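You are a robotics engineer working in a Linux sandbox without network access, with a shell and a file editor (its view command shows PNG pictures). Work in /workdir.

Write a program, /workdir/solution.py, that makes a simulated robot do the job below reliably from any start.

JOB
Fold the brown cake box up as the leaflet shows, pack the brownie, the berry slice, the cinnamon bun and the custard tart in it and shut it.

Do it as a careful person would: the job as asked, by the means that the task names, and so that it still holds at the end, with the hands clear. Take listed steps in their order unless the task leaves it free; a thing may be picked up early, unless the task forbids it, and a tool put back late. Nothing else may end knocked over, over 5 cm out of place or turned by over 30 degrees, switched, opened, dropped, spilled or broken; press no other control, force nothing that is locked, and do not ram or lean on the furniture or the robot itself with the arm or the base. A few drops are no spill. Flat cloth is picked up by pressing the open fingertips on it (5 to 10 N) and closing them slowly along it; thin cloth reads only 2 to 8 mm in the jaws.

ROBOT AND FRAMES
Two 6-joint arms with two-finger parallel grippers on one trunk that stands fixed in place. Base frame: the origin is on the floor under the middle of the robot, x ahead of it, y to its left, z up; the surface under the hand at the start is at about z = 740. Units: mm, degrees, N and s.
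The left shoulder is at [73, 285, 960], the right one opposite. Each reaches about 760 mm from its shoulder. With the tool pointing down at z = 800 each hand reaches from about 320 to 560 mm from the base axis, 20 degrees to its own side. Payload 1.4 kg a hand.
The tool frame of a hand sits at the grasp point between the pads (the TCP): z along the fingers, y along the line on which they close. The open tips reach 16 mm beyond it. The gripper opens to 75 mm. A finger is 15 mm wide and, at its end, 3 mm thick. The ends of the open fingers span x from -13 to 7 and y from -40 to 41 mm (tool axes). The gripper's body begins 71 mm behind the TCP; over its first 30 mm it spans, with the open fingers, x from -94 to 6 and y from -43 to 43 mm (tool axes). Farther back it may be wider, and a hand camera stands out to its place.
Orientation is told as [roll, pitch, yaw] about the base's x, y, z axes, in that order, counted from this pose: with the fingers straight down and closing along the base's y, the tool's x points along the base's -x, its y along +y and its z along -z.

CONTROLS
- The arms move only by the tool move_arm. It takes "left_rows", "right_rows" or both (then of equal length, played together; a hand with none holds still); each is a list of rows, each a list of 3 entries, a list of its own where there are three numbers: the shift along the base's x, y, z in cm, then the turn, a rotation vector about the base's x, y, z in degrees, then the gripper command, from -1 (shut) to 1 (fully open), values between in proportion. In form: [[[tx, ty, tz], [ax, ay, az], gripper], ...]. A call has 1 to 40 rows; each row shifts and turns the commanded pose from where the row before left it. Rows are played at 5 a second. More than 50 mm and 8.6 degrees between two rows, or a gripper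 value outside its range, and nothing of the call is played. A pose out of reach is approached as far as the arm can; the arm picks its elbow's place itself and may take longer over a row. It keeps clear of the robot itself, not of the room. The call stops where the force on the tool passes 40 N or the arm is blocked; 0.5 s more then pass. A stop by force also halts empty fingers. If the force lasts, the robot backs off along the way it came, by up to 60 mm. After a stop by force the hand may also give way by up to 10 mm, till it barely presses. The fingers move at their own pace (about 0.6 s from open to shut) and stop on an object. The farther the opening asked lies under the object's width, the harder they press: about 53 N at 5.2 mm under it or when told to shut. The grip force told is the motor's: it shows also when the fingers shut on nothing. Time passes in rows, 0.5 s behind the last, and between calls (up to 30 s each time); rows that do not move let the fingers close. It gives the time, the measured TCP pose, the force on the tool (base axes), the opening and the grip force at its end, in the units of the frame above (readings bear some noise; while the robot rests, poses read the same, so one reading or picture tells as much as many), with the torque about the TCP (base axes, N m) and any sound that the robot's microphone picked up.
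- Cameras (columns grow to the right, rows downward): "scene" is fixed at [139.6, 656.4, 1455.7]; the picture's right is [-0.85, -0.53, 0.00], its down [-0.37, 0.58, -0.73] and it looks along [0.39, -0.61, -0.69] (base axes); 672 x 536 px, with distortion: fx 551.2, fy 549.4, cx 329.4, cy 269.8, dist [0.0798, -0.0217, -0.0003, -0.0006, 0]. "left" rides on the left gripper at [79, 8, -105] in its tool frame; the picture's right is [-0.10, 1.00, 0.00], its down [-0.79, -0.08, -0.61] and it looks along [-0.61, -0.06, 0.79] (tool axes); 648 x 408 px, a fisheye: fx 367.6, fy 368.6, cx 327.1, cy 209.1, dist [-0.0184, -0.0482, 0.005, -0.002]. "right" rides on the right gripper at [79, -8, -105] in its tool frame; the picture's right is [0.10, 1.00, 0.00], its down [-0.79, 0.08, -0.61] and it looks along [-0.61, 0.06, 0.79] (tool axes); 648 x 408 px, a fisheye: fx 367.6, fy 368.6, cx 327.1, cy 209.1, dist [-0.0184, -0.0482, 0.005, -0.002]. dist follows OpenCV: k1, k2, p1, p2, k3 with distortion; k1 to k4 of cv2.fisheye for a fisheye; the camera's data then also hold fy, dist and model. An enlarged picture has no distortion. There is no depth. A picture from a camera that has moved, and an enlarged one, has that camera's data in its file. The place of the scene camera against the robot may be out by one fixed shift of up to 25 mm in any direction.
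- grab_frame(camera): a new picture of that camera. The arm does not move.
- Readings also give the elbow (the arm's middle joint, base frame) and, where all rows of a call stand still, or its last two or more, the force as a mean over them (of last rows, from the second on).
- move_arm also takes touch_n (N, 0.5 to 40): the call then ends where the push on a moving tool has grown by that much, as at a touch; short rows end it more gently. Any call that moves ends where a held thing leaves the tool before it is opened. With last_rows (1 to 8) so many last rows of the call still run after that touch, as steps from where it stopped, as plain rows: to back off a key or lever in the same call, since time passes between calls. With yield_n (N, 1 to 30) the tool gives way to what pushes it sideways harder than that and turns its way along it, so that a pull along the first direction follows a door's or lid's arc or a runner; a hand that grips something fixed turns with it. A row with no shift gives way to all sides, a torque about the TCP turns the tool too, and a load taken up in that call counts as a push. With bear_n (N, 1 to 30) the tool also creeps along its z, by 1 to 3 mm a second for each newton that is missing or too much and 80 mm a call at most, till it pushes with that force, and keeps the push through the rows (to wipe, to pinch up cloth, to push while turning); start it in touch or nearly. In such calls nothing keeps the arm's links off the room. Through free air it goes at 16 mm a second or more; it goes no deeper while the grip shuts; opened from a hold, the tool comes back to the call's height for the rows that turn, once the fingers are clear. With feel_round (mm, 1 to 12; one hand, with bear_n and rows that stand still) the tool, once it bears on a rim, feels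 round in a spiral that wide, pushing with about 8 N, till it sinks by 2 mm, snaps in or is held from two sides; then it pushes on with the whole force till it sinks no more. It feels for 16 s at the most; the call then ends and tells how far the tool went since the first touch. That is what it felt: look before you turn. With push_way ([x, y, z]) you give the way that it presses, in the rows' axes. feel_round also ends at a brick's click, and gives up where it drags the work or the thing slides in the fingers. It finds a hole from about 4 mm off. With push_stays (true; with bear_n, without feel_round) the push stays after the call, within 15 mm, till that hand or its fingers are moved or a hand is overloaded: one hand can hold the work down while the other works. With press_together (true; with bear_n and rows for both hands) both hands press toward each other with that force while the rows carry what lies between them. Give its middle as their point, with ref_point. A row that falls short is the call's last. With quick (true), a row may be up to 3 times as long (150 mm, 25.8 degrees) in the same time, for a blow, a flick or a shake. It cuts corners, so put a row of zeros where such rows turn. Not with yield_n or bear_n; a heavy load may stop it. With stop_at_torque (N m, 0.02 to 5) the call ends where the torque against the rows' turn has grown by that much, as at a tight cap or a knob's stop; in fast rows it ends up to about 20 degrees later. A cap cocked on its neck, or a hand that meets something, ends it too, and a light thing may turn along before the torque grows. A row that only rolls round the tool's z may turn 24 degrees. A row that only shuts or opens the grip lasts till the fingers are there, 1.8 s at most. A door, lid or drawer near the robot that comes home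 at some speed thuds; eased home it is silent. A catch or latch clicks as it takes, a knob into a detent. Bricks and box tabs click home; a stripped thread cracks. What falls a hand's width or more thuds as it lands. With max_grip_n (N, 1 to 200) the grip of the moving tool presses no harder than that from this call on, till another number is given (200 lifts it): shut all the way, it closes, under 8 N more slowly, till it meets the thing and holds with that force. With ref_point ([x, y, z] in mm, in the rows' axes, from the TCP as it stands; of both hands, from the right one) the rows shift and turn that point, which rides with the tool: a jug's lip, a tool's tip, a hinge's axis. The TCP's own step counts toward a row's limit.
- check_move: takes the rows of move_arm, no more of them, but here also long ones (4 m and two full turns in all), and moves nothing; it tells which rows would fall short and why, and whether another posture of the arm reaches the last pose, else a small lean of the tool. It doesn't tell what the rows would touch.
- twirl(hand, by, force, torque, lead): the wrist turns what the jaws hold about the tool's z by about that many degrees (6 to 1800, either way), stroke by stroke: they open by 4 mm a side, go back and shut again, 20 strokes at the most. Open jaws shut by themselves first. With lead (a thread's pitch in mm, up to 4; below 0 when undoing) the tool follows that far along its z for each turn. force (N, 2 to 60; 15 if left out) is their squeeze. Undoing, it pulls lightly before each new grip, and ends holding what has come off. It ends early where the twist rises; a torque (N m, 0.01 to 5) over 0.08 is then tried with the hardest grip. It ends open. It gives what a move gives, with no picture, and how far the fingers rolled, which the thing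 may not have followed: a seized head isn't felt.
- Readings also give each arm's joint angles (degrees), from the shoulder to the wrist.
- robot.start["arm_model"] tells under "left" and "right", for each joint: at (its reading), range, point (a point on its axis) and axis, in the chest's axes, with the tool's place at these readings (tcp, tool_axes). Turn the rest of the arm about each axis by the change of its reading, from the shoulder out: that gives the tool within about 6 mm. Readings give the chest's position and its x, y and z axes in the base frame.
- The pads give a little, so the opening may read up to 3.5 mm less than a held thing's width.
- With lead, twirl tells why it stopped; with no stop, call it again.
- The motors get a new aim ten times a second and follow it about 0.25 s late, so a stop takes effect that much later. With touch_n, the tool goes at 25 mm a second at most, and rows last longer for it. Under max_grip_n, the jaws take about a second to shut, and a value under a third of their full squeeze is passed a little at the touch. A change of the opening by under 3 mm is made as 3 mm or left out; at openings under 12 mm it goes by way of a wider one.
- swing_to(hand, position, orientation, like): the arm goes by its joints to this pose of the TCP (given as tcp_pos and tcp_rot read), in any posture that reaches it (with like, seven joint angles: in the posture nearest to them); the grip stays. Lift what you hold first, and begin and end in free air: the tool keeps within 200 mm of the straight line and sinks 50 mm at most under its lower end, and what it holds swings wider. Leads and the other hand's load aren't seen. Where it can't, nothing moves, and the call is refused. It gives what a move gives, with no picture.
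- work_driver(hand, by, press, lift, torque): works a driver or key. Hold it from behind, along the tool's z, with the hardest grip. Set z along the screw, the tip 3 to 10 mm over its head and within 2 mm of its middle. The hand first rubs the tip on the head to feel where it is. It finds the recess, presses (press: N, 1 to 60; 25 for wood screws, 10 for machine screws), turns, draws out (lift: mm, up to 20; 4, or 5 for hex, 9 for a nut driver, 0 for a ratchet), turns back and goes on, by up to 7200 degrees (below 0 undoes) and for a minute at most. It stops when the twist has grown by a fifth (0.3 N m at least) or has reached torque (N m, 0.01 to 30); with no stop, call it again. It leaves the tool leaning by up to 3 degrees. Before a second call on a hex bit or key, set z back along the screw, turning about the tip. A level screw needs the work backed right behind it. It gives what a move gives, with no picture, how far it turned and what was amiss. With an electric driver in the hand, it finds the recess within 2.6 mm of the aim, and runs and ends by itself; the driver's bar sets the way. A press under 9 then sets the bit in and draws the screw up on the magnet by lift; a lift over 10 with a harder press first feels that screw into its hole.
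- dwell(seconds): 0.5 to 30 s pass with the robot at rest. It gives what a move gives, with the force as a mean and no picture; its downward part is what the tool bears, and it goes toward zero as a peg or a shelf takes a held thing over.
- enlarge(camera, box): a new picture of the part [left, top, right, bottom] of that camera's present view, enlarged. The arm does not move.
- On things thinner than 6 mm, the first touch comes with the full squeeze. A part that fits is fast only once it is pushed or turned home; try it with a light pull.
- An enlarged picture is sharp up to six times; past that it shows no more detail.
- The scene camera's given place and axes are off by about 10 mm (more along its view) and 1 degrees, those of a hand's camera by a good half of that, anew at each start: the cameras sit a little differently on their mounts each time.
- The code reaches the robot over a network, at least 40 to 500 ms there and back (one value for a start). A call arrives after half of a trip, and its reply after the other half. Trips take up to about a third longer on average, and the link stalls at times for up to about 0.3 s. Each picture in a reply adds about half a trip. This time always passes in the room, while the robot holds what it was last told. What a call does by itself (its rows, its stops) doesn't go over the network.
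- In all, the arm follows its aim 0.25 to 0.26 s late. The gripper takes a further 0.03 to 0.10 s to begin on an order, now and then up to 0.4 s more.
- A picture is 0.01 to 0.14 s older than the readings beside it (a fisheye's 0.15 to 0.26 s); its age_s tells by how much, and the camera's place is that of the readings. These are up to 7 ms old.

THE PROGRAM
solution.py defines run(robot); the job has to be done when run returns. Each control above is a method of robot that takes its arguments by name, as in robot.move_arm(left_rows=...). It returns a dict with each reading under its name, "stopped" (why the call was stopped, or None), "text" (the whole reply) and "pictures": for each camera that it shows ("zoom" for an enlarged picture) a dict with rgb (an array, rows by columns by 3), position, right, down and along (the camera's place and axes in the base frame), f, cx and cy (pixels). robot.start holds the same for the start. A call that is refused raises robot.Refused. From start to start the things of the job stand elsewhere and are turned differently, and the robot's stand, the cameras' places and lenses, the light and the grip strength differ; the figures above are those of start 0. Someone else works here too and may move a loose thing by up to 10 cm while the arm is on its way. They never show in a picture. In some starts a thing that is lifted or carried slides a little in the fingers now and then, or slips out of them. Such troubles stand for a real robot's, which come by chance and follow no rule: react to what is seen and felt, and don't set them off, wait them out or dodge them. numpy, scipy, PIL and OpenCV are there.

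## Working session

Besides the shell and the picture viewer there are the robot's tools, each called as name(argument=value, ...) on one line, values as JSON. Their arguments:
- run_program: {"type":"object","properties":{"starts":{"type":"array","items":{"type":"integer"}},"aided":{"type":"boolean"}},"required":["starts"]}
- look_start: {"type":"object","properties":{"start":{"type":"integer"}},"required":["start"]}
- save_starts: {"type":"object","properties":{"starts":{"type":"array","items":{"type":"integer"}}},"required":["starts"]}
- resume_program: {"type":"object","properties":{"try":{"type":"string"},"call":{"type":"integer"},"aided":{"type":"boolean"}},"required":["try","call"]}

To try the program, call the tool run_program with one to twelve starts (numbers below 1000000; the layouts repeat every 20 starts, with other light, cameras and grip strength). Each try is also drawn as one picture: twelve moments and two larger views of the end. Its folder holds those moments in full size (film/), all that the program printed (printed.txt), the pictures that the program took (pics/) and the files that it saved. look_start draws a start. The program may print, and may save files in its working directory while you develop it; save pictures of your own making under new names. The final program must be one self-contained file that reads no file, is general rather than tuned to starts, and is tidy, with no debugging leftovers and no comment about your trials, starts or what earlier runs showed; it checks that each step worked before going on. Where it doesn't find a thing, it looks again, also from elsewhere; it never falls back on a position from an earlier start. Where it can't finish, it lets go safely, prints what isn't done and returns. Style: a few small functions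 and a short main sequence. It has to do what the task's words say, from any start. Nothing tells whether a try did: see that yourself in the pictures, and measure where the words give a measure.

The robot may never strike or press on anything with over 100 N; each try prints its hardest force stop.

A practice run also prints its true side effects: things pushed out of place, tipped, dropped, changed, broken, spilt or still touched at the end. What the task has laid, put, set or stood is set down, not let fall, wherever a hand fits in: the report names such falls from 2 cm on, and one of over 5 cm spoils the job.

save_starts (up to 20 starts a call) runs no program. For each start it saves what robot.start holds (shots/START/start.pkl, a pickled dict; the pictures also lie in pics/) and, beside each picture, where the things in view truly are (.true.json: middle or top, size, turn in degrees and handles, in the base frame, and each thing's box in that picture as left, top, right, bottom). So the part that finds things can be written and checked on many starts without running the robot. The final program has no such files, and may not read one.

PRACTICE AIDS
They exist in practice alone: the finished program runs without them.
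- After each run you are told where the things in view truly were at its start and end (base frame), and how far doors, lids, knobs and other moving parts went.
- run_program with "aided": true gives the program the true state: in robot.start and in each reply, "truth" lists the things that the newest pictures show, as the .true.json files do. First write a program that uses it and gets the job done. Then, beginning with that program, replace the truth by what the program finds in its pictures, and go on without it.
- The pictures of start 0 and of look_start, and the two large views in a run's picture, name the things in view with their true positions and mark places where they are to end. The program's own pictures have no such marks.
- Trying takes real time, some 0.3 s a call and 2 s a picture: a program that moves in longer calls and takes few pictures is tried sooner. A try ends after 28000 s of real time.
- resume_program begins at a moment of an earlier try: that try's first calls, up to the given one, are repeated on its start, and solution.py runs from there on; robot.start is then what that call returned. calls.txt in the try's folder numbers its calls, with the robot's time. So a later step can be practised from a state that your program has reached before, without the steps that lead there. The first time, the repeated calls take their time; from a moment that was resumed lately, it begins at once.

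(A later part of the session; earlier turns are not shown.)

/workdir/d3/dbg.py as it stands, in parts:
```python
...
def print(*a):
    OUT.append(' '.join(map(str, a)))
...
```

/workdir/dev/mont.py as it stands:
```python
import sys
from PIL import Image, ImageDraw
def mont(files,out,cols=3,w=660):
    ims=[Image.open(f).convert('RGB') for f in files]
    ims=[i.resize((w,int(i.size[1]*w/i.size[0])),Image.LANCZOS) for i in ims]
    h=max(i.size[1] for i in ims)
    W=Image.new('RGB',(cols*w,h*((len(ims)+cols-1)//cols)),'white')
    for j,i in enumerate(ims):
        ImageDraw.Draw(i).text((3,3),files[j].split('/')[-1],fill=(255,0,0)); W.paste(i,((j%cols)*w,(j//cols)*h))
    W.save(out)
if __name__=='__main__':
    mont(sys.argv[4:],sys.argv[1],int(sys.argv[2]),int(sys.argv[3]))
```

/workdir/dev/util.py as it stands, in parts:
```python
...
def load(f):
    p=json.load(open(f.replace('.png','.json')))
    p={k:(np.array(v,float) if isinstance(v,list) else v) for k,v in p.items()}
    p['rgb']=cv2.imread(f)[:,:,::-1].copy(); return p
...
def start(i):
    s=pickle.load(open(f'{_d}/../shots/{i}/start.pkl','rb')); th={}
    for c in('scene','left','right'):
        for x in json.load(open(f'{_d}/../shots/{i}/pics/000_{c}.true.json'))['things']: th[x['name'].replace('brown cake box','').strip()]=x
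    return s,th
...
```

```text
truly, at the start (base frame, mm): brown cake box middle [431.0, 239.0, 741.0], turned 26.0 degrees; brownie middle [615.0, -184.0, 759.0], turned 179.0 degrees; brown cake box inside top [430.0, 240.0, 743.0], turned 26.0 degrees; berry slice middle [526.0, -178.0, 759.0], turned 173.0 degrees; cinnamon bun middle [621.0, -90.0, 761.0], turned -164.0 degrees; custard tart middle [533.0, -86.0, 759.0], turned 176.0 degrees; brown cake box left front ear middle [382.0, 84.0, 741.0], turned to -0.0 degrees (shut 90.0, open 0.0); brown cake box left side middle [330.0, 189.0, 741.0], turned to 0.0 degrees (shut 90.0, open 0.0); serving slate middle [573.0, -135.0, 744.0], turned 176.0 degrees; brown cake box left back ear middle [279.0, 294.0, 741.0], turned to 0.0 degrees (shut 90.0, open 0.0); brown cake box front wall middle [482.0, 133.0, 741.0], turned to -0.0 degrees (shut 90.0, open 0.0); brown cake box inner wall middle [508.0, 82.0, 741.0], turned to -0.0 degrees (shut 90.0, open 0.0); brown cake box wall top middle [495.0, 107.0, 741.0], turned to -0.0 degrees (shut 90.0, open 0.0); brown cake box back wall middle [379.0, 344.0, 741.0], turned to -0.0 degrees (shut 90.0, open 0.0); brown cake box left lid wing middle [237.0, 403.0, 741.0], turned to 0.0 degrees (shut 90.0, open 0.0); brown cake box right front ear middle [583.0, 182.0, 741.0], turned to -0.0 degrees (shut 90.0, open 0.0)
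truly, at the end (base frame, mm): brown cake box left back ear middle [360.0, 195.0, 767.0], turned to 89.5 degrees (shut 90.0, open 0.0); brown cake box left lid wing middle [303.0, 129.0, 769.0], turned to 96.9 degrees (shut 90.0, open 0.0); brown cake box left side middle [295.0, 129.0, 767.0], turned to 89.6 degrees (shut 90.0, open 0.0); brown cake box back wall middle [414.0, 173.0, 767.0], turned to 87.7 degrees (shut 90.0, open 0.0); brown cake box lid middle [376.0, 97.0, 789.0], turned to 94.5 degrees (shut 90.0, open 0.0); brown cake box wall top middle [334.0, 11.0, 793.0], turned to 83.3 degrees (shut 90.0, open 0.0); brown cake box inner wall middle [335.0, 14.0, 768.0], turned to 95.8 degrees (shut 90.0, open 0.0); brown cake box front wall middle [332.0, 8.0, 767.0], turned to 89.5 degrees (shut 90.0, open 0.0); brown cake box right side middle [450.0, 52.0, 767.0], turned to 89.6 degrees (shut 90.0, open 0.0)
truly, parts that move: brown cake box left front ear turns from 90 (shut) to 0 (open) degrees: -0 at the start, -0 to 164.8 on the way, 89.6 at the end; brown cake box left side turns from 90 (shut) to 0 (open) degrees: 0 at the start, 0 to 129.3 on the way, 89.6 at the end; brown cake box left back ear turns from 90 (shut) to 0 (open) degrees: 0 at the start, 0 to 165.8 on the way, 89.5 at the end; brown cake box front wall turns from 90 (shut) to 0 (open) degrees: -0 at the start, -0 to 90.8 on the way, 89.5 at the end; brown cake box inner wall turns from 90 (shut) to 0 (open) degrees: -0 at the start, -0 to 101 on the way, 95.8 at the end; brown cake box wall top turns from 90 (shut) to 0 (open) degrees: -0 at the start, -0 to 97.9 on the way, 83.3 at the end; brown cake box back wall turns from 90 (shut) to 0 (open) degrees: -0 at the start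, -1.8 to 90.5 on the way, 87.7 at the end; brown cake box left lid wing turns from 90 (shut) to 0 (open) degrees: 0 at the start, 0 to 172 on the way, 96.9 at the end
a 0s b 374s c 533s d 620s e 696s f 871s g 1057s h 1134s | 0 retries

start 75: the program ran to its end; ended at 1027 s after 584 calls; force stops 3, the hardest at 43 N; side effects: none; picture: runs/087_start75/film.png
truly, at the start (base frame, mm): brown cake box middle [407.0, 178.0, 741.0], turned 9.0 degrees; brownie middle [573.0, -217.0, 759.0], turned 178.0 degrees; brown cake box inside top [407.0, 180.0, 743.0], turned 9.0 degrees; berry slice middle [484.0, -211.0, 759.0], turned 172.0 degrees; cinnamon bun middle [579.0, -124.0, 761.0], turned -165.0 degrees; custard tart middle [491.0, -119.0, 759.0], turned 175.0 degrees; brown cake box left side middle [297.0, 161.0, 741.0], turned to 0.0 degrees (shut 90.0, open 0.0); brown cake box left front ear middle [315.0, 45.0, 741.0], turned to -0.0 degrees (shut 90.0, open 0.0); brown cake box left back ear middle [279.0, 276.0, 741.0], turned to 0.0 degrees (shut 90.0, open 0.0); brown cake box front wall middle [425.0, 62.0, 741.0], turned to -0.0 degrees (shut 90.0, open 0.0); brown cake box wall top middle [430.0, 34.0, 741.0], turned to -0.0 degrees (shut 90.0, open 0.0); brown cake box inner wall middle [434.0, 6.0, 741.0], turned to 0.0 degrees (shut 90.0, open 0.0); brown cake box back wall middle [389.0, 294.0, 741.0], turned to -0.0 degrees (shut 90.0, open 0.0); brown cake box right side middle [518.0, 196.0, 741.0], turned to 0.0 degrees (shut 90.0, open 0.0); brown cake box right front ear middle [536.0, 80.0, 741.0], turned to -0.0 degrees (shut 90.0, open 0.0); brown cake box left lid wing middle [271.0, 392.0, 741.0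], turned to 0.0 degrees (shut 90.0, open 0.0)
truly, at the end (base frame, mm): brown cake box middle [365.0, 167.0, 742.0], turned -8.0 degrees; brownie middle [573.0, -217.0, 759.0], turned 178.0 degrees; brown cake box inside top [366.0, 168.0, 743.0], turned -8.0 degrees; berry slice middle [484.0, -211.0, 759.0], turned 172.0 degrees; cinnamon bun middle [579.0, -124.0, 761.0], turned -165.0 degrees; custard tart middle [491.0, -119.0, 759.0], turned 175.0 degrees; brown cake box right back ear middle [436.0, 245.0, 769.0], turned to 92.0 degrees (shut 90.0, open 0.0); brown cake box left back ear middle [313.0, 263.0, 773.0], turned to 89.7 degrees (shut 90.0, open 0.0); brown cake box back wall middle [381.0, 283.0, 742.0], turned to -0.0 degrees (shut 90.0, open 0.0); brown cake box right side middle [452.0, 155.0, 767.0], turned to 86.9 degrees (shut 90.0, open 0.0); brown cake box left side middle [273.0, 179.0, 766.0], turned to 75.7 degrees (shut 90.0, open 0.0); brown cake box lid middle [396.0, 394.0, 741.0], turned to 0.0 degrees (shut 90.0, open 0.0); brown cake box inner wall middle [350.0, 57.0, 806.0], turned to 50.2 degrees (shut 90.0, open 0.0); brown cake box right lid wing middle [497.0, 384.0, 742.0], turned to 0.1 degrees (shut 90.0, open 0.0); brown cake box right front ear middle [411.0, 70.0, 769.0], turned to 87.9 degrees (shut 90.0, open 0.0); brown cake box left front ear middle [289.0, 85.0, 773.0], turned to 85.1 degrees (shut 90.0, open 0.0)
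truly, parts that move: brown cake box left side turns from 90 (shut) to 0 (open) degrees: 0 at the start, 0 to 133.8 on the way, 75.7 at the end; brown cake box left front ear turns from 90 (shut) to 0 (open) degrees: -0 at the start, -0 to 162.7 on the way, 85.1 at the end; brown cake box left back ear turns from 90 (shut) to 0 (open) degrees: 0 at the start, 0 to 165.8 on the way, 89.7 at the end; brown cake box front wall turns from 90 (shut) to 0 (open) degrees: -0 at the start, -0 to 90.6 on the way, 48.6 at the end; brown cake box wall top turns from 90 (shut) to 0 (open) degrees: -0 at the start, -0 to 98.3 on the way, 29.4 at the end; brown cake box inner wall turns from 90 (shut) to 0 (open) degrees: 0 at the start, -0.8 to 109.6 on the way, 50.2 at the end; brown cake box back wall turns from 90 (shut) to 0 (open) degrees: -0 at the start, -0.7 to 13.7 on the way, -0 at the end; brown cake box right side turns from 90 (shut) to 0 (open) degrees: 0 at the start, 0 to 149.2 on the way, 86.9 at the end
a 0s b 364s c 595s | 4 retries CRASH Trouble('could not fold the front wall') [('raise_front', 1441), ('until', 1085)] T[365 167 742 -8.0 side-=76 front=49 rim=29 inner=50]

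start 76: the program ran to its end; ended at 708 s after 360 calls; force stops 0; side effects: none; picture: runs/087_start76/film.png
truly, at the start (base frame, mm): brown cake box middle [338.0, 130.0, 741.0], turned -20.0 degrees; brownie middle [301.0, -254.0, 759.0], turned 14.0 degrees; brown cake box inside top [339.0, 132.0, 743.0], turned -20.0 degrees; berry slice middle [388.0, -236.0, 759.0], turned 8.0 degrees; cinnamon bun middle [321.0, -346.0, 761.0], turned 31.0 degrees; custard tart middle [407.0, -327.0, 759.0], turned 11.0 degrees; brown cake box wall top middle [289.0, -8.0, 741.0], turned to -0.0 degrees (shut 90.0, open 0.0); brown cake box inner wall middle [280.0, -35.0, 741.0], turned to 0.0 degrees (shut 90.0, open 0.0); brown cake box front wall middle [299.0, 19.0, 741.0], turned to -0.0 degrees (shut 90.0, open 0.0); brown cake box left front ear middle [193.0, 57.0, 741.0], turned to -0.0 degrees (shut 90.0, open 0.0); serving slate middle [354.0, -290.0, 744.0], turned 11.0 degrees; brown cake box right front ear middle [404.0, -18.0, 741.0], turned to -0.0 degrees (shut 90.0, open 0.0); brown cake box left side middle [233.0, 168.0, 741.0], turned to 0.0 degrees (shut 90.0, open 0.0); brown cake box right side middle [444.0, 92.0, 741.0], turned to 0.0 degrees (shut 90.0, open 0.0); brown cake box back wall middle [378.0, 240.0, 741.0], turned to -0.0 degrees (shut 90.0, open 0.0); brown cake box left back ear middle [272.0, 278.0, 741.0], turned to 0.0 degrees (shut 90.0, open 0.0)
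truly, at the end (base frame, mm): brown cake box middle [407.0, 172.0, 742.0], turned 10.0 degrees; brownie middle [301.0, -254.0, 759.0], turned 14.0 degrees; brown cake box inside top [407.0, 174.0, 743.0], turned 10.0 degrees; berry slice middle [388.0, -236.0, 759.0], turned 8.0 degrees; cinnamon bun middle [321.0, -346.0, 761.0], turned 31.0 degrees; custard tart middle [407.0, -327.0, 759.0], turned 11.0 degrees; brown cake box left back ear middle [323.0, 249.0, 775.0], turned to 85.5 degrees (shut 90.0, open 0.0); brown cake box right back ear middle [450.0, 269.0, 769.0], turned to 90.4 degrees (shut 90.0, open 0.0); brown cake box back wall middle [386.0, 287.0, 742.0], turned to 0.0 degrees (shut 90.0, open 0.0); brown cake box right side middle [494.0, 188.0, 767.0], turned to 85.4 degrees (shut 90.0, open 0.0); brown cake box left side middle [313.0, 155.0, 766.0], turned to 69.8 degrees (shut 90.0, open 0.0); brown cake box lid middle [366.0, 398.0, 741.0], turned to -0.0 degrees (shut 90.0, open 0.0); brown cake box right lid wing middle [466.0, 419.0, 742.0], turned to 0.1 degrees (shut 90.0, open 0.0); brown cake box left lid wing middle [265.0, 383.0, 742.0], turned to 0.1 degrees (shut 90.0, open 0.0); brown cake box left front ear middle [356.0, 71.0, 776.0], turned to 85.2 degrees (shut 90.0, open 0.0); brown cake box right front ear middle [520.0, 74.0, 766.0], turned to -11.0 degrees (shut 90.0, open 0.0)
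truly, parts that move: brown cake box wall top turns from 90 (shut) to 0 (open) degrees: -0 at the start, -0 to -0 on the way, 0 at the end; brown cake box inner wall turns from 90 (shut) to 0 (open) degrees: 0 at the start, 0 to 0 on the way, 0 at the end; brown cake box front wall turns from 90 (shut) to 0 (open) degrees: -0 at the start, -0 to 0.8 on the way, -0 at the end; brown cake box left front ear turns from 90 (shut) to 0 (open) degrees: -0 at the start, -0 to 163.7 on the way, 85.2 at the end; brown cake box right front ear turns from 90 (shut) to 0 (open) degrees: -0 at the start, -23.9 to -0 on the way, -11 at the end; brown cake box left side turns from 90 (shut) to 0 (open) degrees: 0 at the start, 0 to 130.3 on the way, 69.8 at the end; brown cake box right side turns from 90 (shut) to 0 (open) degrees: 0 at the start, 0 to 148.9 on the way, 85.4 at the end; brown cake box back wall turns from 90 (shut) to 0 (open) degrees: -0 at the start, -0.5 to 0.4 on the way, 0 at the end
a 0s b 470s | 0 retries CRASH Trouble('could not fold an ear in') [('fold_ears', 1341), ('until', 1085)] T[407 172 742 10.0 ear--=85 side-=70 ear-+=86 ear++=90]

start 78: the program ran to its end; ended at 1225 s after 516 calls; force stops 0; side effects: none; picture: runs/087_start78/film.png
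truly, at the start (base frame, mm): brown cake box middle [376.0, 256.0, 741.0], turned 8.0 degrees; brownie middle [597.0, -202.0, 759.0], turned -157.0 degrees; brown cake box inside top [376.0, 258.0, 743.0], turned 8.0 degrees; berry slice middle [513.0, -233.0, 759.0], turned -163.0 degrees; cinnamon bun middle [564.0, -114.0, 761.0], turned -140.0 degrees; custard tart middle [482.0, -145.0, 759.0], turned -160.0 degrees; brown cake box left front ear middle [281.0, 124.0, 741.0], turned to -0.0 degrees (shut 90.0, open 0.0); brown cake box front wall middle [392.0, 140.0, 741.0], turned to -0.0 degrees (shut 90.0, open 0.0); brown cake box wall top middle [396.0, 111.0, 741.0], turned to -0.0 degrees (shut 90.0, open 0.0); brown cake box inner wall middle [400.0, 83.0, 741.0], turned to 0.0 degrees (shut 90.0, open 0.0); brown cake box left side middle [265.0, 241.0, 741.0], turned to 0.0 degrees (shut 90.0, open 0.0); brown cake box right front ear middle [503.0, 155.0, 741.0], turned to -0.0 degrees (shut 90.0, open 0.0); brown cake box right side middle [487.0, 271.0, 741.0], turned to 0.0 degrees (shut 90.0, open 0.0); brown cake box left back ear middle [249.0, 356.0, 741.0], turned to 0.0 degrees (shut 90.0, open 0.0); brown cake box back wall middle [360.0, 372.0, 741.0], turned to -0.0 degrees (shut 90.0, open 0.0); brown cake box right back ear middle [471.0, 387.0, 741.0], turned to 0.0 degrees (shut 90.0, open 0.0)
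truly, at the end (base frame, mm): brown cake box middle [379.0, 168.0, 741.0], turned -8.0 degrees; brownie middle [597.0, -202.0, 759.0], turned -157.0 degrees; brown cake box inside top [379.0, 169.0, 743.0], turned -8.0 degrees; berry slice middle [513.0, -233.0, 759.0], turned -163.0 degrees; cinnamon bun middle [564.0, -114.0, 761.0], turned -140.0 degrees; custard tart middle [482.0, -145.0, 759.0], turned -160.0 degrees; brown cake box left front ear middle [310.0, 88.0, 767.0], turned to 89.6 degrees (shut 90.0, open 0.0); brown cake box front wall middle [366.0, 77.0, 767.0], turned to 89.5 degrees (shut 90.0, open 0.0); brown cake box inner wall middle [367.0, 84.0, 768.0], turned to 94.0 degrees (shut 90.0, open 0.0); brown cake box wall top middle [367.0, 80.0, 793.0], turned to 85.2 degrees (shut 90.0, open 0.0); brown cake box left side middle [293.0, 179.0, 767.0], turned to 89.8 degrees (shut 90.0, open 0.0); brown cake box right side middle [465.0, 156.0, 767.0], turned to 89.1 degrees (shut 90.0, open 0.0); brown cake box left back ear middle [333.0, 261.0, 767.0], turned to 93.1 degrees (shut 90.0, open 0.0); brown cake box right back ear middle [449.0, 249.0, 767.0], turned to 86.0 degrees (shut 90.0, open 0.0); brown cake box back wall middle [395.0, 283.0, 749.0], turned to 17.5 degrees (shut 90.0, open 0.0); brown cake box lid flap middle [407.0, 371.0, 929.0], turned to 60.6 degrees (shut 90.0, open 0.0)
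truly, parts that move: brown cake box left front ear turns from 90 (shut) to 0 (open) degrees: -0 at the start, -0 to 162.8 on the way, 89.6 at the end; brown cake box front wall turns from 90 (shut) to 0 (open) degrees: -0 at the start, -0 to 90.6 on the way, 89.5 at the end; brown cake box wall top turns from 90 (shut) to 0 (open) degrees: -0 at the start, -0 to 98.4 on the way, 85.2 at the end; brown cake box inner wall turns from 90 (shut) to 0 (open) degrees: 0 at the start, 0 to 109.1 on the way, 94 at the end; brown cake box left side turns from 90 (shut) to 0 (open) degrees: 0 at the start, 0 to 132.4 on the way, 89.8 at the end; brown cake box right front ear turns from 90 (shut) to 0 (open) degrees: -0 at the start, -24.1 to 162.9 on the way, 89.6 at the end; brown cake box right side turns from 90 (shut) to 0 (open) degrees: 0 at the start, 0 to 148.8 on the way, 89.1 at the end; brown cake box left back ear turns from 90 (shut) to 0 (open) degrees: 0 at the start, 0 to 166.1 on the way, 93.1 at the end
a 0s b 561s c 776s d 886s e 971s | 1 retries CRASH Trouble('the right arm did not get through') [('fold_lid_flaps', 1551), ('until', 1083), ('inspect', 1064), ('<genexpr>', 1064), ('table_views', 1018), ('park', 840), ('travel', 835)] T[379 168

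start 66: the program ran to its end; ended at 764 s after 347 calls; force stops 0; side effects: none; picture: runs/087_start66/film.png
truly, at the start (base frame, mm): brown cake box middle [374.0, 293.0, 741.0], turned -22.0 degrees; brownie middle [354.0, -113.0, 759.0], turned 72.0 degrees; brown cake box inside top [375.0, 295.0, 743.0], turned -22.0 degrees; berry slice middle [384.0, -29.0, 759.0], turned 66.0 degrees; cinnamon bun middle [442.0, -145.0, 761.0], turned 89.0 degrees; custard tart middle [471.0, -62.0, 759.0], turned 69.0 degrees; brown cake box wall top middle [319.0, 158.0, 741.0], turned to -0.0 degrees (shut 90.0, open 0.0); brown cake box inner wall middle [309.0, 132.0, 741.0], turned to 0.0 degrees (shut 90.0, open 0.0); brown cake box front wall middle [330.0, 185.0, 741.0], turned to -0.0 degrees (shut 90.0, open 0.0); brown cake box left front ear middle [226.0, 227.0, 741.0], turned to -0.0 degrees (shut 90.0, open 0.0); brown cake box right front ear middle [434.0, 142.0, 741.0], turned to -0.0 degrees (shut 90.0, open 0.0); brown cake box left side middle [270.0, 336.0, 741.0], turned to 0.0 degrees (shut 90.0, open 0.0); brown cake box right side middle [478.0, 251.0, 741.0], turned to 0.0 degrees (shut 90.0, open 0.0); brown cake box back wall middle [418.0, 402.0, 741.0], turned to -0.0 degrees (shut 90.0, open 0.0); serving slate middle [413.0, -87.0, 744.0], turned 69.0 degrees; brown cake box left back ear middle [314.0, 444.0, 741.0], turned to 0.0 degrees (shut 90.0, open 0.0)
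truly, at the end (base frame, mm): brown cake box middle [404.0, 255.0, 742.0], turned -1.0 degrees; brownie middle [354.0, -113.0, 759.0], turned 72.0 degrees; brown cake box inside top [404.0, 257.0, 743.0], turned -1.0 degrees; berry slice middle [384.0, -29.0, 759.0], turned 66.0 degrees; cinnamon bun middle [442.0, -145.0, 761.0], turned 89.0 degrees; custard tart middle [471.0, -62.0, 759.0], turned 69.0 degrees; brown cake box left back ear middle [310.0, 373.0, 766.0], turned to 0.1 degrees (shut 90.0, open 0.0); brown cake box right back ear middle [501.0, 370.0, 767.0], turned to -16.0 degrees (shut 90.0, open 0.0); brown cake box back wall middle [405.0, 372.0, 741.0], turned to -0.0 degrees (shut 90.0, open 0.0); brown cake box right side middle [492.0, 254.0, 767.0], turned to 86.7 degrees (shut 90.0, open 0.0); brown cake box left side middle [309.0, 256.0, 766.0], turned to 70.8 degrees (shut 90.0, open 0.0); brown cake box lid middle [406.0, 484.0, 741.0], turned to 0.0 degrees (shut 90.0, open 0.0); brown cake box left lid wing middle [304.0, 489.0, 742.0], turned to 0.1 degrees (shut 90.0, open 0.0); brown cake box right lid wing middle [508.0, 487.0, 742.0], turned to 0.0 degrees (shut 90.0, open 0.0); brown cake box right front ear middle [499.0, 138.0, 767.0], turned to -15.6 degrees (shut 90.0, open 0.0); brown cake box left front ear middle [308.0, 138.0, 766.0], turned to 0.2 degrees (shut 90.0, open 0.0)
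truly, parts that move: brown cake box wall top turns from 90 (shut) to 0 (open) degrees: -0 at the start, -0 to -0 on the way, -0 at the end; brown cake box inner wall turns from 90 (shut) to 0 (open) degrees: 0 at the start, 0 to 0 on the way, 0 at the end; brown cake box front wall turns from 90 (shut) to 0 (open) degrees: -0 at the start, -0 to 0.3 on the way, 0.2 at the end; brown cake box left front ear turns from 90 (shut) to 0 (open) degrees: -0 at the start, -0 to 0.2 on the way, 0.2 at the end; brown cake box right front ear turns from 90 (shut) to 0 (open) degrees: -0 at the start, -23.9 to -0 on the way, -15.6 at the end; brown cake box left side turns from 90 (shut) to 0 (open) degrees: 0 at the start, 0 to 126.6 on the way, 70.8 at the end; brown cake box right side turns from 90 (shut) to 0 (open) degrees: 0 at the start, 0 to 148.8 on the way, 86.7 at the end; brown cake box back wall turns from 90 (shut) to 0 (open) degrees: -0 at the start, -0.4 to 0.1 on the way, -0 at the end
a 0s | 0 retries CRASH Trouble('could not raise the left side wall') [('raise_sides', 1265), ('until', 1085)] T[404 255 742 -1.0 ear+-=-16 side-=71 side+=87 ear++=-16]

start 62: the program ran to its end; ended at 1212 s after 581 calls; force stops 0; side effects: none; picture: runs/087_start62/film.png
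truly, at the start (base frame, mm): brown cake box middle [469.0, 113.0, 741.0], turned 15.0 degrees; brownie middle [667.0, -244.0, 759.0], turned 168.0 degrees; brown cake box inside top [469.0, 115.0, 743.0], turned 15.0 degrees; berry slice middle [581.0, -223.0, 759.0], turned 162.0 degrees; cinnamon bun middle [690.0, -153.0, 761.0], turned -175.0 degrees; custard tart middle [604.0, -133.0, 759.0], turned 165.0 degrees; brown cake box left side middle [361.0, 84.0, 741.0], turned to 0.0 degrees (shut 90.0, open 0.0); brown cake box left front ear middle [392.0, -30.0, 741.0], turned to -0.0 degrees (shut 90.0, open 0.0); brown cake box left back ear middle [331.0, 196.0, 741.0], turned to 0.0 degrees (shut 90.0, open 0.0); brown cake box front wall middle [500.0, 0.0, 741.0], turned to -0.0 degrees (shut 90.0, open 0.0); brown cake box back wall middle [439.0, 226.0, 741.0], turned to -0.0 degrees (shut 90.0, open 0.0); brown cake box wall top middle [508.0, -28.0, 741.0], turned to -0.0 degrees (shut 90.0, open 0.0); brown cake box left lid wing middle [310.0, 311.0, 741.0], turned to 0.0 degrees (shut 90.0, open 0.0); brown cake box inner wall middle [515.0, -55.0, 741.0], turned to 0.0 degrees (shut 90.0, open 0.0); brown cake box lid middle [409.0, 334.0, 741.0], turned to 0.0 degrees (shut 90.0, open 0.0); brown cake box right side middle [578.0, 143.0, 741.0], turned to 0.0 degrees (shut 90.0, open 0.0)
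truly, at the end (base frame, mm): brown cake box left back ear middle [368.0, 188.0, 767.0], turned to 89.5 degrees (shut 90.0, open 0.0); brown cake box back wall middle [421.0, 165.0, 767.0], turned to 87.7 degrees (shut 90.0, open 0.0); brown cake box left lid wing middle [310.0, 124.0, 769.0], turned to 96.3 degrees (shut 90.0, open 0.0); brown cake box lid middle [382.0, 89.0, 789.0], turned to 94.5 degrees (shut 90.0, open 0.0); brown cake box left side middle [302.0, 123.0, 767.0], turned to 89.6 degrees (shut 90.0, open 0.0); brown cake box right side middle [455.0, 43.0, 767.0], turned to 89.6 degrees (shut 90.0, open 0.0); brown cake box wall top middle [337.0, 5.0, 793.0], turned to 83.4 degrees (shut 90.0, open 0.0); brown cake box inner wall middle [339.0, 8.0, 768.0], turned to 95.8 degrees (shut 90.0, open 0.0); brown cake box front wall middle [336.0, 2.0, 767.0], turned to 89.5 degrees (shut 90.0, open 0.0); leaflet middle [799.0, 206.0, 873.0], turned -73.0 degrees
truly, parts that move: brown cake box left side turns from 90 (shut) to 0 (open) degrees: 0 at the start, 0 to 128.9 on the way, 89.6 at the end; brown cake box left front ear turns from 90 (shut) to 0 (open) degrees: -0 at the start, -0 to 165.1 on the way, 89.6 at the end; brown cake box left back ear turns from 90 (shut) to 0 (open) degrees: 0 at the start, 0 to 165.9 on the way, 89.5 at the end; brown cake box front wall turns from 90 (shut) to 0 (open) degrees: -0 at the start, -0 to 90.7 on the way, 89.5 at the end; brown cake box back wall turns from 90 (shut) to 0 (open) degrees: -0 at the start, -1.5 to 90.5 on the way, 87.7 at the end; brown cake box wall top turns from 90 (shut) to 0 (open) degrees: -0 at the start, -0 to 97.5 on the way, 83.4 at the end; brown cake box left lid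 wing turns from 90 (shut) to 0 (open) degrees: 0 at the start, 0 to 172 on the way, 96.3 at the end; brown cake box inner wall turns from 90 (shut) to 0 (open) degrees: 0 at the start, 0 to 108.3 on the way, 95.8 at the end
a 0s b 407s c 586s d 672s e 745s f 960s g 1137s h 1212s | 0 retries

start 91: the program ran to its end; ended at 43 s after 13 calls; force stops 0; side effects: none; picture: runs/087_start91/film.png
truly, at the start (base frame, mm): brown cake box middle [282.0, 141.0, 741.0], turned -10.0 degrees; brownie middle [297.0, -278.0, 759.0], turned 138.0 degrees; brown cake box inside top [282.0, 143.0, 743.0], turned -10.0 degrees; berry slice middle [234.0, -215.0, 759.0], turned 132.0 degrees; cinnamon bun middle [363.0, -211.0, 761.0], turned 155.0 degrees; custard tart middle [300.0, -150.0, 759.0], turned 135.0 degrees; brown cake box front wall middle [261.0, 25.0, 741.0], turned to -0.0 degrees (shut 90.0, open 0.0); brown cake box wall top middle [256.0, -3.0, 741.0], turned to -0.0 degrees (shut 90.0, open 0.0); brown cake box inner wall middle [251.0, -31.0, 741.0], turned to 0.0 degrees (shut 90.0, open 0.0); brown cake box right front ear middle [372.0, 6.0, 741.0], turned to -0.0 degrees (shut 90.0, open 0.0); serving slate middle [298.0, -213.0, 744.0], turned 135.0 degrees; brown cake box left front ear middle [151.0, 45.0, 741.0], turned to -0.0 degrees (shut 90.0, open 0.0); brown cake box right side middle [392.0, 121.0, 741.0], turned to 0.0 degrees (shut 90.0, open 0.0); brown cake box left side middle [171.0, 161.0, 741.0], turned to 0.0 degrees (shut 90.0, open 0.0); brown cake box back wall middle [302.0, 256.0, 741.0], turned to -0.0 degrees (shut 90.0, open 0.0); brown cake box right back ear middle [413.0, 236.0, 741.0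], turned to 0.0 degrees (shut 90.0, open 0.0)
truly, at the end (base frame, mm): brown cake box middle [282.0, 141.0, 741.0], turned -10.0 degrees; brownie middle [297.0, -278.0, 759.0], turned 138.0 degrees; brown cake box inside top [282.0, 143.0, 743.0], turned -10.0 degrees; berry slice middle [234.0, -215.0, 759.0], turned 132.0 degrees; cinnamon bun middle [363.0, -211.0, 761.0], turned 155.0 degrees; custard tart middle [300.0, -150.0, 759.0], turned 135.0 degrees; serving slate middle [298.0, -213.0, 744.0], turned 135.0 degrees; brown cake box lid flap middle [341.0, 472.0, 741.0], turned to 0.0 degrees (shut 90.0, open 0.0); brown cake box left lid wing middle [222.0, 388.0, 741.0], turned to 0.0 degrees (shut 90.0, open 0.0); brown cake box lid middle [322.0, 367.0, 741.0], turned to 0.0 degrees (shut 90.0, open 0.0); brown cake box right lid wing middle [423.0, 352.0, 741.0], turned to 0.0 degrees (shut 90.0, open 0.0); brown cake box right front ear middle [372.0, 6.0, 741.0], turned to -0.0 degrees (shut 90.0, open 0.0); brown cake box inner wall middle [251.0, -31.0, 741.0], turned to 0.0 degrees (shut 90.0, open 0.0); brown cake box left back ear middle [192.0, 275.0, 741.0], turned to 0.0 degrees (shut 90.0, open 0.0); brown cake box back wall middle [302.0, 256.0, 741.0], turned to -0.0 degrees (shut 90.0, open 0.0); brown cake box wall top middle [256.0, -3.0, 741.0], turned to -0.0 degrees (shut 90.0, open 0.0)
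truly, parts that move: brown cake box front wall turns from 90 (shut) to 0 (open) degrees: -0 at the start, -0 to -0 on the way, -0 at the end; brown cake box wall top turns from 90 (shut) to 0 (open) degrees: -0 at the start, -0 to -0 on the way, -0 at the end; brown cake box inner wall turns from 90 (shut) to 0 (open) degrees: 0 at the start, 0 to 0 on the way, 0 at the end; brown cake box right front ear turns from 90 (shut) to 0 (open) degrees: -0 at the start, -0 to -0 on the way, -0 at the end; brown cake box left front ear turns from 90 (shut) to 0 (open) degrees: -0 at the start, -0 to -0 on the way, -0 at the end; brown cake box right side turns from 90 (shut) to 0 (open) degrees: 0 at the start, 0 to 0 on the way, 0 at the end; brown cake box left side turns from 90 (shut) to 0 (open) degrees: 0 at the start, 0 to 0 on the way, 0 at the end; brown cake box back wall turns from 90 (shut) to 0 (open) degrees: -0 at the start, -0 to -0 on the way, -0 at the end
a 0s | 0 retries CRASH Trouble('the box is not found') [('survey', 1028)] T[282 141 741 -10.0 ]
```

```bash
cd /workdir; cat runs/087_start71/trace.txt | cut -c1-150; python3 dev/mont.py /tmp/m.jpg 3 520 runs/087_start91/v*.jpg; cat d3/belief.py | sed -n '/def loosen/,$p'
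```

```text
== mark a call 0 0s T[282 141 741 -10.0 ]
edge 140.0 slate [ 274.1 -224.8   25.2] 1 (np.True_, np.True_, np.True_, np.False_, np.True_) B[284 139 739.8 -9.7 ]
  place room 27 [375. 190.   0.]
  place room 31 [355.  190.   -9.7]
  room 53 (90, 0)
     
  room 35 (0, -1, 10)
  bite 0: 27 40 45
     side+=13/20 
  bite 16: 45 58 65
     side+=32/32 
  ! 157 ['stopped in row 1: the force at 46 N']
Another try to raise the right side wall: the left hand ran into something.
     side+=41/38 
  bite 39: 69 85 98 109 115 120 123 122
     side+=70/69 
  place room 18 [395. 190.   0.]
  place room 18 [395.  190.   -6.7]
  room 28 (180, 20)
  ! 218 ['stopped in row 10: the force at 41 N']
Another try to crease the right side wall: the left hand ran into something.
  v098 left 22/146 B[372 184 739.6 -11.6 side+=70] T[328 190 741 -7.0 side+=69]
     
  place room 18 [395. 190.   0.]
  place room 18 [395.  190.   -6.9]
  ! 239 ['stopped in row 10: the force at 42 N']
Another try to crease the right side wall: the left hand ran into something.
  v109 left 21/150 B[371 187 739.6 -11.5 ] T[327 193 742 -7.0 ]
     
  place room 18 [395. 190.   0.]
  place room 18 [395. 190.  -7.]
  ! 261 ['stopped in row 10: the force at 41 N']
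Another try to crease the right side wall: the left hand ran into something.
  v119 left 21/146 B[371 190 739.6 -11.8 ] T[326 196 742 -7.0 ]
     
  place room 18 [395. 190.   0.]
  place room 18 [395. 190.  -7.]
  ! 282 ['stopped in row 9: the force at 42 N']
Another try to crease the right side wall: the left hand ran into something.
  v129 left 21/148 B[372 193 739.6 -11.8 ] T[326 199 742 -7.0 ]
     
  place room 18 [395. 190.   0.]
  place room 18 [395.  190.   -7.2]
  ! 304 ['stopped in row 11: the force at 42 N']
Another try to crease the right side wall: the left hand ran into something.
  v140 left 21/139 B[370 194 739.7 -12.3 ] T[325 201 742 -8.0 ]
     
CRASH Trouble('could not crease the right side wall') [('raise_sides', 1264), ('until', 1085)] T[325 201 742 -8.0 ]
    def loosen(self, name, spread, keep=1.0):
        i = self.at[name]
        self.mean[i] *= keep
        self.cov[i] *= keep
        self.cov[:, i] *= keep
        self.cov[i, i] += np.square(spread)

    def expect(self, crease, angle, spread):
        self.loosen(crease, spread, keep=0)
        self.mean[self.at[crease]] = angle

    def places(self, m, camera):
        T = inv(camera(m)) @ self.box(m)
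        return {name: T @ place for name, place in folded(self.angles(m)).items()}

    def fit(self, pic, camera, start, reaches, skip=()):
        """Fits the box's edges to a picture; camera(mean) is its pose. Gives mean, covariance, and the edges matched and sought."""
        x, H = start - self.mean, inv(self.cov)
        for reach in reaches:
            i, goal, n, sought = find_edges(pic, self.places(self.mean + x, camera), reach, skip)

            def residuals(x):
                return ((project(pic, edge_points(self.places(self.mean + x, camera), i)[0]) - goal) * n).sum(1)

            if len(i) < 10:
                return self.mean, self.cov, i[:0], sought
            x, H = solve(residuals, x, inv(self.cov), rounds=1, soft=max(reach / 5, 0.7))
        return self.mean + x, inv(H), i[np.abs(residuals(x)) < 1.2], sought

    def search(self, pic, camera, span):
        """The mean with the box shifted and turned to where its outline best parts brown from not brown."""
        places, view = self.places(self.mean, camera), inv(camera(self.mean))
        P, ways = edge_points(places, slice(None, None, 9))
        P = np.vstack([P + s * unit(np.cross(ways, P)) for s in (-11, 11)])
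        card = np.isfinite(cast(places, unit(P))[0])
        P, weight = apply(inv(places['floor']), P), np.where(card, 1 / card.sum(), -0.7 / (~card).sum())
        tint = pic['brown'] / (pic['grey'] + 10)
        score = np.where(pic['clear'], np.where((tint > 0.25) & (tint < 0.9), 1, -1), 0).astype(np.float32)
        score = np.pad(cv2.GaussianBlur(score, (0, 0), 3), 1)
        shifts = np.stack(np.meshgrid(*[np.arange(-span, span + 1, 10.0)] * 2, [0]), -1).reshape(-1, 3)
        best = (-np.inf, None)
        for turn in range(-48, 49, 4):
            m = self.mean.copy()
            m[self.at['box'][5]] += turn
            fits = sample(score, project(pic, apply(view, apply(self.box(m), P) + shifts[:, None])) + 1) @ weight
            m[self.at['box'][:3]] += shifts[fits.argmax()]
            best = max(best, (fits.max(), m), key=lambda b: b[0])
        return best[1]

    def scan(self, pic, camera, mean, creases, middles, reaches):
        """The mean with these creases at the angles, so far about those middles, that best explain what is brown and how it is shaded."""
        at = [self.at[crease][0] for crease in creases]
        counts = np.minimum(2 * (reaches // 5) + 3, 2 * (350**(1 / len(at)) // 2) + 1)
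        tried = np.array(list(product(*[np.linspace(-r, r, int(n)) for r, n in zip(reaches, counts)]))) + middles
        means = np.tile(mean, (len(tried), 1))
        means[:, at] = tried
        options, moving = [self.places(m, camera) for m in means], owned_by(families(creases))
        uv = np.vstack([project(pic, edge_points(places, moving)[0][::3]) for places in options])
        swept = cv2.fillConvexPoly(np.zeros(pic['grey'].shape, np.uint8), cv2.convexHull(uv.astype(np.int32)), 1)
        rows, cols = np.nonzero(grown(swept, 4) & pic['clear'])
        if len(rows) < 200:
            return mean
        rows, cols = np.random.default_rng(0).permutation(np.c_[rows, cols])[:2500].T
        sight, light = rays(pic, np.c_[cols, rows]), np.log(pic['grey'][rows, cols] + 10)
        brown = pic['brown'][rows, cols] > 0.25 * (pic['grey'][rows, cols] + 10)
        costs = 2 * ((tried - self.mean[at])**2 / self.cov[at, at]).sum(1)
        for i, places in enumerate(options):
            far, face = cast(places, sight)
            card = np.isfinite(far)
            shades = [light[card & brown & (face == f)] for f in np.unique(face[card & brown])]
            costs[i] += (card != brown).sum() + sum(np.minimum(np.abs(s - np.median(s)), 0.4).sum() * 2 for s in shades)
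        return means[costs.argmin()]

    def update(self, pic, camera, span):
        """Takes in a picture, in which the box may lie that far from where it is expected. False if the box is not found."""
        self.loosen('box', np.array([1, 1, 0, 0, 0, 0.2]) * span)
        unsure, start = self.unsure(), self.search(pic, camera, span) if span else self.mean
        mean, cov, matched, sought = self.fit(pic, camera, start, (40, 25, 12, 6, 3) if self.spread('box')[0] > 5 else (20, 12, 6, 3), families(unsure))
        if unsure:
            before = {crease: (self.angles()[crease], self.spread(crease)[0]) for crease in unsure}
            for wall in dict.fromkeys(map(wall_of, unsure)):
                group = [crease for crease in unsure if wall_of(crease) == wall]
                middles, spreads = np.transpose([before[crease] for crease in group])
                mean = self.scan(pic, camera, mean, group, middles, 2 * spreads)
                for crease in group * (len(group) > 2):
                    mean = self.scan(pic, camera, mean, [crease], self.angles(mean)[crease], np.array([before[crease][1]]))
            for crease in unsure:
                self.expect(crease, self.angles(mean)[crease], 5)
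            mean, cov, matched, sought = self.fit(pic, camera, mean, (12, 7, 4, 3))
        self.mean, self.cov = mean, cov
        for crease in unsure:
            edges = owned_by([member for member in family(crease) if member == crease or member not in unsure])
            if edges[matched].sum() < max(7, 0.45 * edges[sought].sum()):
                self.expect(crease, *before[crease])
        known = ~owned_by(families(self.unsure()))
        self.score = known[matched].sum(), known[sought].sum()  # DEBUG
        return known[matched].sum() > max(25, 0.5 * known[sought].sum())
```

View /tmp/m.jpg

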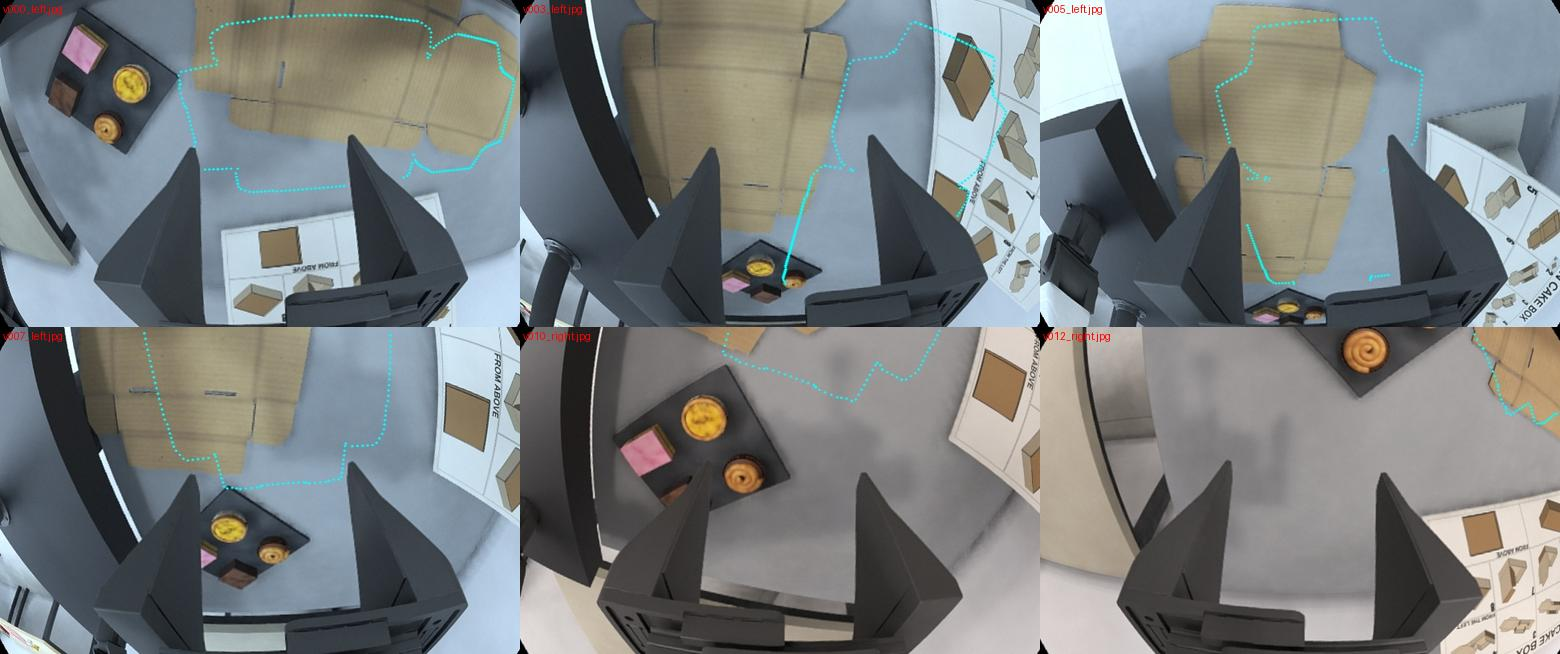

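save_starts(starts=[200,201,202,203,204,205,206,207,208,209,210,211,212,213,214,215,216,217,218,91])

```text
shots/200: start.pkl, pics/000_scene.true.json, pics/000_right.true.json, pics/000_left.true.json
shots/201: start.pkl, pics/000_scene.true.json, pics/000_right.true.json, pics/000_left.true.json
shots/202: start.pkl, pics/000_scene.true.json, pics/000_right.true.json, pics/000_left.true.json
shots/203: start.pkl, pics/000_scene.true.json, pics/000_right.true.json, pics/000_left.true.json
shots/204: start.pkl, pics/000_scene.true.json, pics/000_right.true.json, pics/000_left.true.json
shots/205: start.pkl, pics/000_scene.true.json, pics/000_right.true.json, pics/000_left.true.json
shots/206: start.pkl, pics/000_scene.true.json, pics/000_right.true.json, pics/000_left.true.json
shots/207: start.pkl, pics/000_scene.true.json, pics/000_right.true.json, pics/000_left.true.json
shots/208: start.pkl, pics/000_scene.true.json, pics/000_right.true.json, pics/000_left.true.json
shots/209: start.pkl, pics/000_scene.true.json, pics/000_right.true.json, pics/000_left.true.json
shots/210: start.pkl, pics/000_scene.true.json, pics/000_right.true.json, pics/000_left.true.json
shots/211: start.pkl, pics/000_scene.true.json, pics/000_right.true.json, pics/000_left.true.json
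shots/212: start.pkl, pics/000_scene.true.json, pics/000_right.true.json, pics/000_left.true.json
shots/213: start.pkl, pics/000_scene.true.json, pics/000_right.true.json, pics/000_left.true.json
shots/214: start.pkl, pics/000_scene.true.json, pics/000_right.true.json, pics/000_left.true.json
shots/215: start.pkl, pics/000_scene.true.json, pics/000_right.true.json, pics/000_left.true.json
shots/216: start.pkl, pics/000_scene.true.json, pics/000_right.true.json, pics/000_left.true.json
shots/217: start.pkl, pics/000_scene.true.json, pics/000_right.true.json, pics/000_left.true.json
shots/218: start.pkl, pics/000_scene.true.json, pics/000_right.true.json, pics/000_left.true.json
shots/91: start.pkl, pics/000_scene.true.json, pics/000_right.true.json, pics/000_left.true.json
```

```bash
cd /workdir; ls shots | tr '\n' ' '; cat > tmp/q2.py <<'E'
import pickle,sys,numpy as np
L=pickle.load(open('/workdir/runs/%s/log.pkl'%sys.argv[1],'rb')); h=sys.argv[4] if len(sys.argv)>4 else 'left'
for k,e in enumerate(L):
    r=e['r']
    if float(sys.argv[2])<r['clock']<float(sys.argv[3]) and e.get('cmd'): print(k,r['clock'],np.round(r[h+'_tcp_pos']).astype(int),e['cmd'][h][:3,3].round().astype(int),np.round(r[h+'_ft_force']).astype(int),r[h+'_width'],(r['stopped'] or '')[:150])
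E
python3 tmp/q2.py 087_start71 60 82; echo; python3 tmp/q2.py 087_start71 208 219; echo;  python3 tmp/q2.py 087_start71 148 158
```

```text
0 1 10 11 12 13 14 15 16 17 18 19 2 200 201 202 203 204 205 206 207 208 209 210 211 212 213 214 215 216 217 218 3 4 5 6 7 8 9 91 26 63.9 [433 181 842] [434 181 840] [0 0 0] 75.0 
28 66.6 [447 176 766] [447 177 764] [0 0 0] 75.0 
29 67.6 [448 178 764] [447 178 763] [0 1 1] 75.0 
30 68.8 [448 177 759] [447 177 756] [0 0 0] 75.0 
31 69.7 [447 176 757] [445 179 753] [ 2  0 10] 75.0 
32 70.9 [446 177 755] [442 181 746] [ 2  2 19] 74.8 
33 77.3 [446 177 755] [442 181 746] [ 3  0 20] 67.2 
34 79.5 [433 179 762] [400 190 747] [ 3  0 22] 65.1 
35 81.4 [428 179 764] [379 194 740] [ 4  0 18] 60.3 

90 210.2 [326 211 868] [327 211 866] [0 0 2] 60.3 
92 212.8 [327 208 761] [327 208 761] [0 0 2] 60.3 
93 213.9 [322 209 759] [317 211 757] [2 0 4] 60.3 
94 214.9 [322 209 758] [315 211 754] [-2  1 16] 60.3 
95 217.6 [325 211 759] [396 214 755] [-1 -2 14] 60.1 stopped in row 10 (left hand): the force on the tool passed its limit at 41 N (the readings are from after the stop); the commanded pose is now the me

63 148.4 [435 180 757] [442 180 749] [-1  0 16] 64.7 
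64 150.6 [423 180 762] [398 188 751] [ 1  2 21] 59.2 
65 151.9 [417 181 763] [381 192 745] [ 0  1 19] 53.8 
66 153.1 [413 181 763] [372 194 738] [ 0  1 16] 48.1 
67 154.9 [419 179 770] [366 195 732] [1 0 3] 40.7 stopped in row 2 (left hand): the held thing left the tool; the commanded pose is now the measured one
68 156.1 [412 180 761] [366 195 732] [-5  5 26] 40.9 
69 157.2 [426 177 771] [367 195 729] [0 1 4] 38.4 stopped in row 1 (left hand): the force on the tool passed its limit at 46 N (the readings are from after the stop); the commanded pose is now the mea
```

```bash
cd /workdir; cat > tmp/w1.py <<'E'
import pickle,glob,numpy as np,cv2
np.set_printoptions(precision=2,suppress=True,linewidth=200)
rows=[]
for d in sorted(glob.glob('/workdir/shots/*'),key=lambda d:int(d.split('/')[-1])):
    try: s=pickle.load(open(d+'/start.pkl','rb'))
    except Exception: continue
    for h in ('left','right'):
        rgb=cv2.GaussianBlur(s['pictures'][h]['rgb'].astype(np.float32),(0,0),.8)
        g=rgb[385:405,220:440].reshape(-1,3).mean(0)
        c=rgb[20:330:3,110:540:3].reshape(-1,3); w=c/g*g.mean(); sat=np.ptp(w,axis=1)/(w.mean(1)+10)
        pl=c[(sat<.15)&(c.max(1)<245)]; pl=pl[pl[:,1]>np.percentile(pl[:,1],50)]; t=np.median(pl,0)
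        tint=lambda c:(c[:,0]-c[:,2])/(c.mean(1)+10)
        wt=c/t*t.mean(); card=(tint(wt)>.25)&(tint(wt)<.9)
        if card.sum()<600: continue
        rows.append([int(d.split('/')[-1]),g.mean(),np.log(g[0]/g[2]),t.mean(),np.log(t[0]/t[2]),np.log(t[1]**2/t[0]/t[2]),np.median(tint(c)[card]),np.median(tint(w)[card]),np.median(tint(wt)[card]),np.median(c[card].mean(1))])
R=np.array(rows); print(len(R),'start gripper g_rb table t_rb t_g raw byGrip byTable cardlight')
print(R[np.argsort(R[:,6])][[0,1,2,3,4,5,-4,-3,-2,-1]]); print(R.mean(0),R.std(0),R.min(0),R.max(0),sep='\n'); print((R[:,2]-R[:,4]).mean(),(R[:,2]-R[:,4]).std())
E
python3 tmp/w1.py; grep -n "0\.25" d3/eye.py d3/belief.py d3/survey.py d3/cakes.py d3/blank.py | cut -c1-110
```

```text
63 start gripper g_rb table t_rb t_g raw byGrip byTable cardlight
[[ 91.   123.91  -0.17 167.9   -0.23   0.03   0.23   0.38   0.44 133.56]
 [207.   116.16  -0.05 158.7   -0.08   0.02   0.34   0.39   0.41 146.46]
 [213.    83.12  -0.05 155.58  -0.09  -0.03   0.36   0.4    0.43 136.44]
 [204.    50.5   -0.1  110.45  -0.09  -0.     0.36   0.45   0.44  95.47]
 [ 19.    81.37  -0.04 185.16  -0.05   0.04   0.37   0.4    0.41 153.48]
 [209.    68.8   -0.01 160.42  -0.07   0.05   0.37   0.38   0.44 139.19]
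 [  3.    87.66   0.13 150.83   0.11   0.01   0.54   0.43   0.45 119.35]
 [208.    53.31   0.16 146.8    0.12   0.     0.54   0.41   0.44 133.17]
 [203.   102.7    0.19 136.57   0.18  -0.03   0.59   0.42   0.44 125.44]
 [202.    44.73   0.31 137.46   0.23  -0.08   0.66   0.38   0.45 120.75]]
[106.71  80.02   0.05 148.68   0.02   0.     0.45   0.4    0.43 127.5 ]
[98.26 25.13  0.08 19.59  0.07  0.03  0.06  0.04  0.03 18.6 ]
[  0.    39.72  -0.17 102.61  -0.23  -0.08   0.23   0.26   0.32  71.96]
[218.   140.05   0.31 205.98   0.25   0.08   0.66   0.51   0.51 170.22]
0.035037826178484555 0.03542438473894697
d3/eye.py:86:    drop = (brown[:, 2:-4] - brown[:, 4:-2]) * (tint[:, before] > 0.25) * (tint[:, after] < 0.25)
d3/eye.py:87:    change = np.abs(grey[:, 2:-4] - grey[:, 4:-2]) * (tint[:, before] > 0.25) * (tint[:, after] >
d3/belief.py:85:        score = np.where(pic['clear'], np.where((tint > 0.25) & (tint < 0.9), 1, -1), 0).astyp
d3/belief.py:112:        brown = pic['brown'][rows, cols] > 0.25 * (pic['grey'][rows, cols] + 10)
d3/cakes.py:31:    yellow = grown(cv2.blur(((hue > 0.1) & (hue < 0.37) & ~card).astype(float), (13, 13)) > 0.2
```

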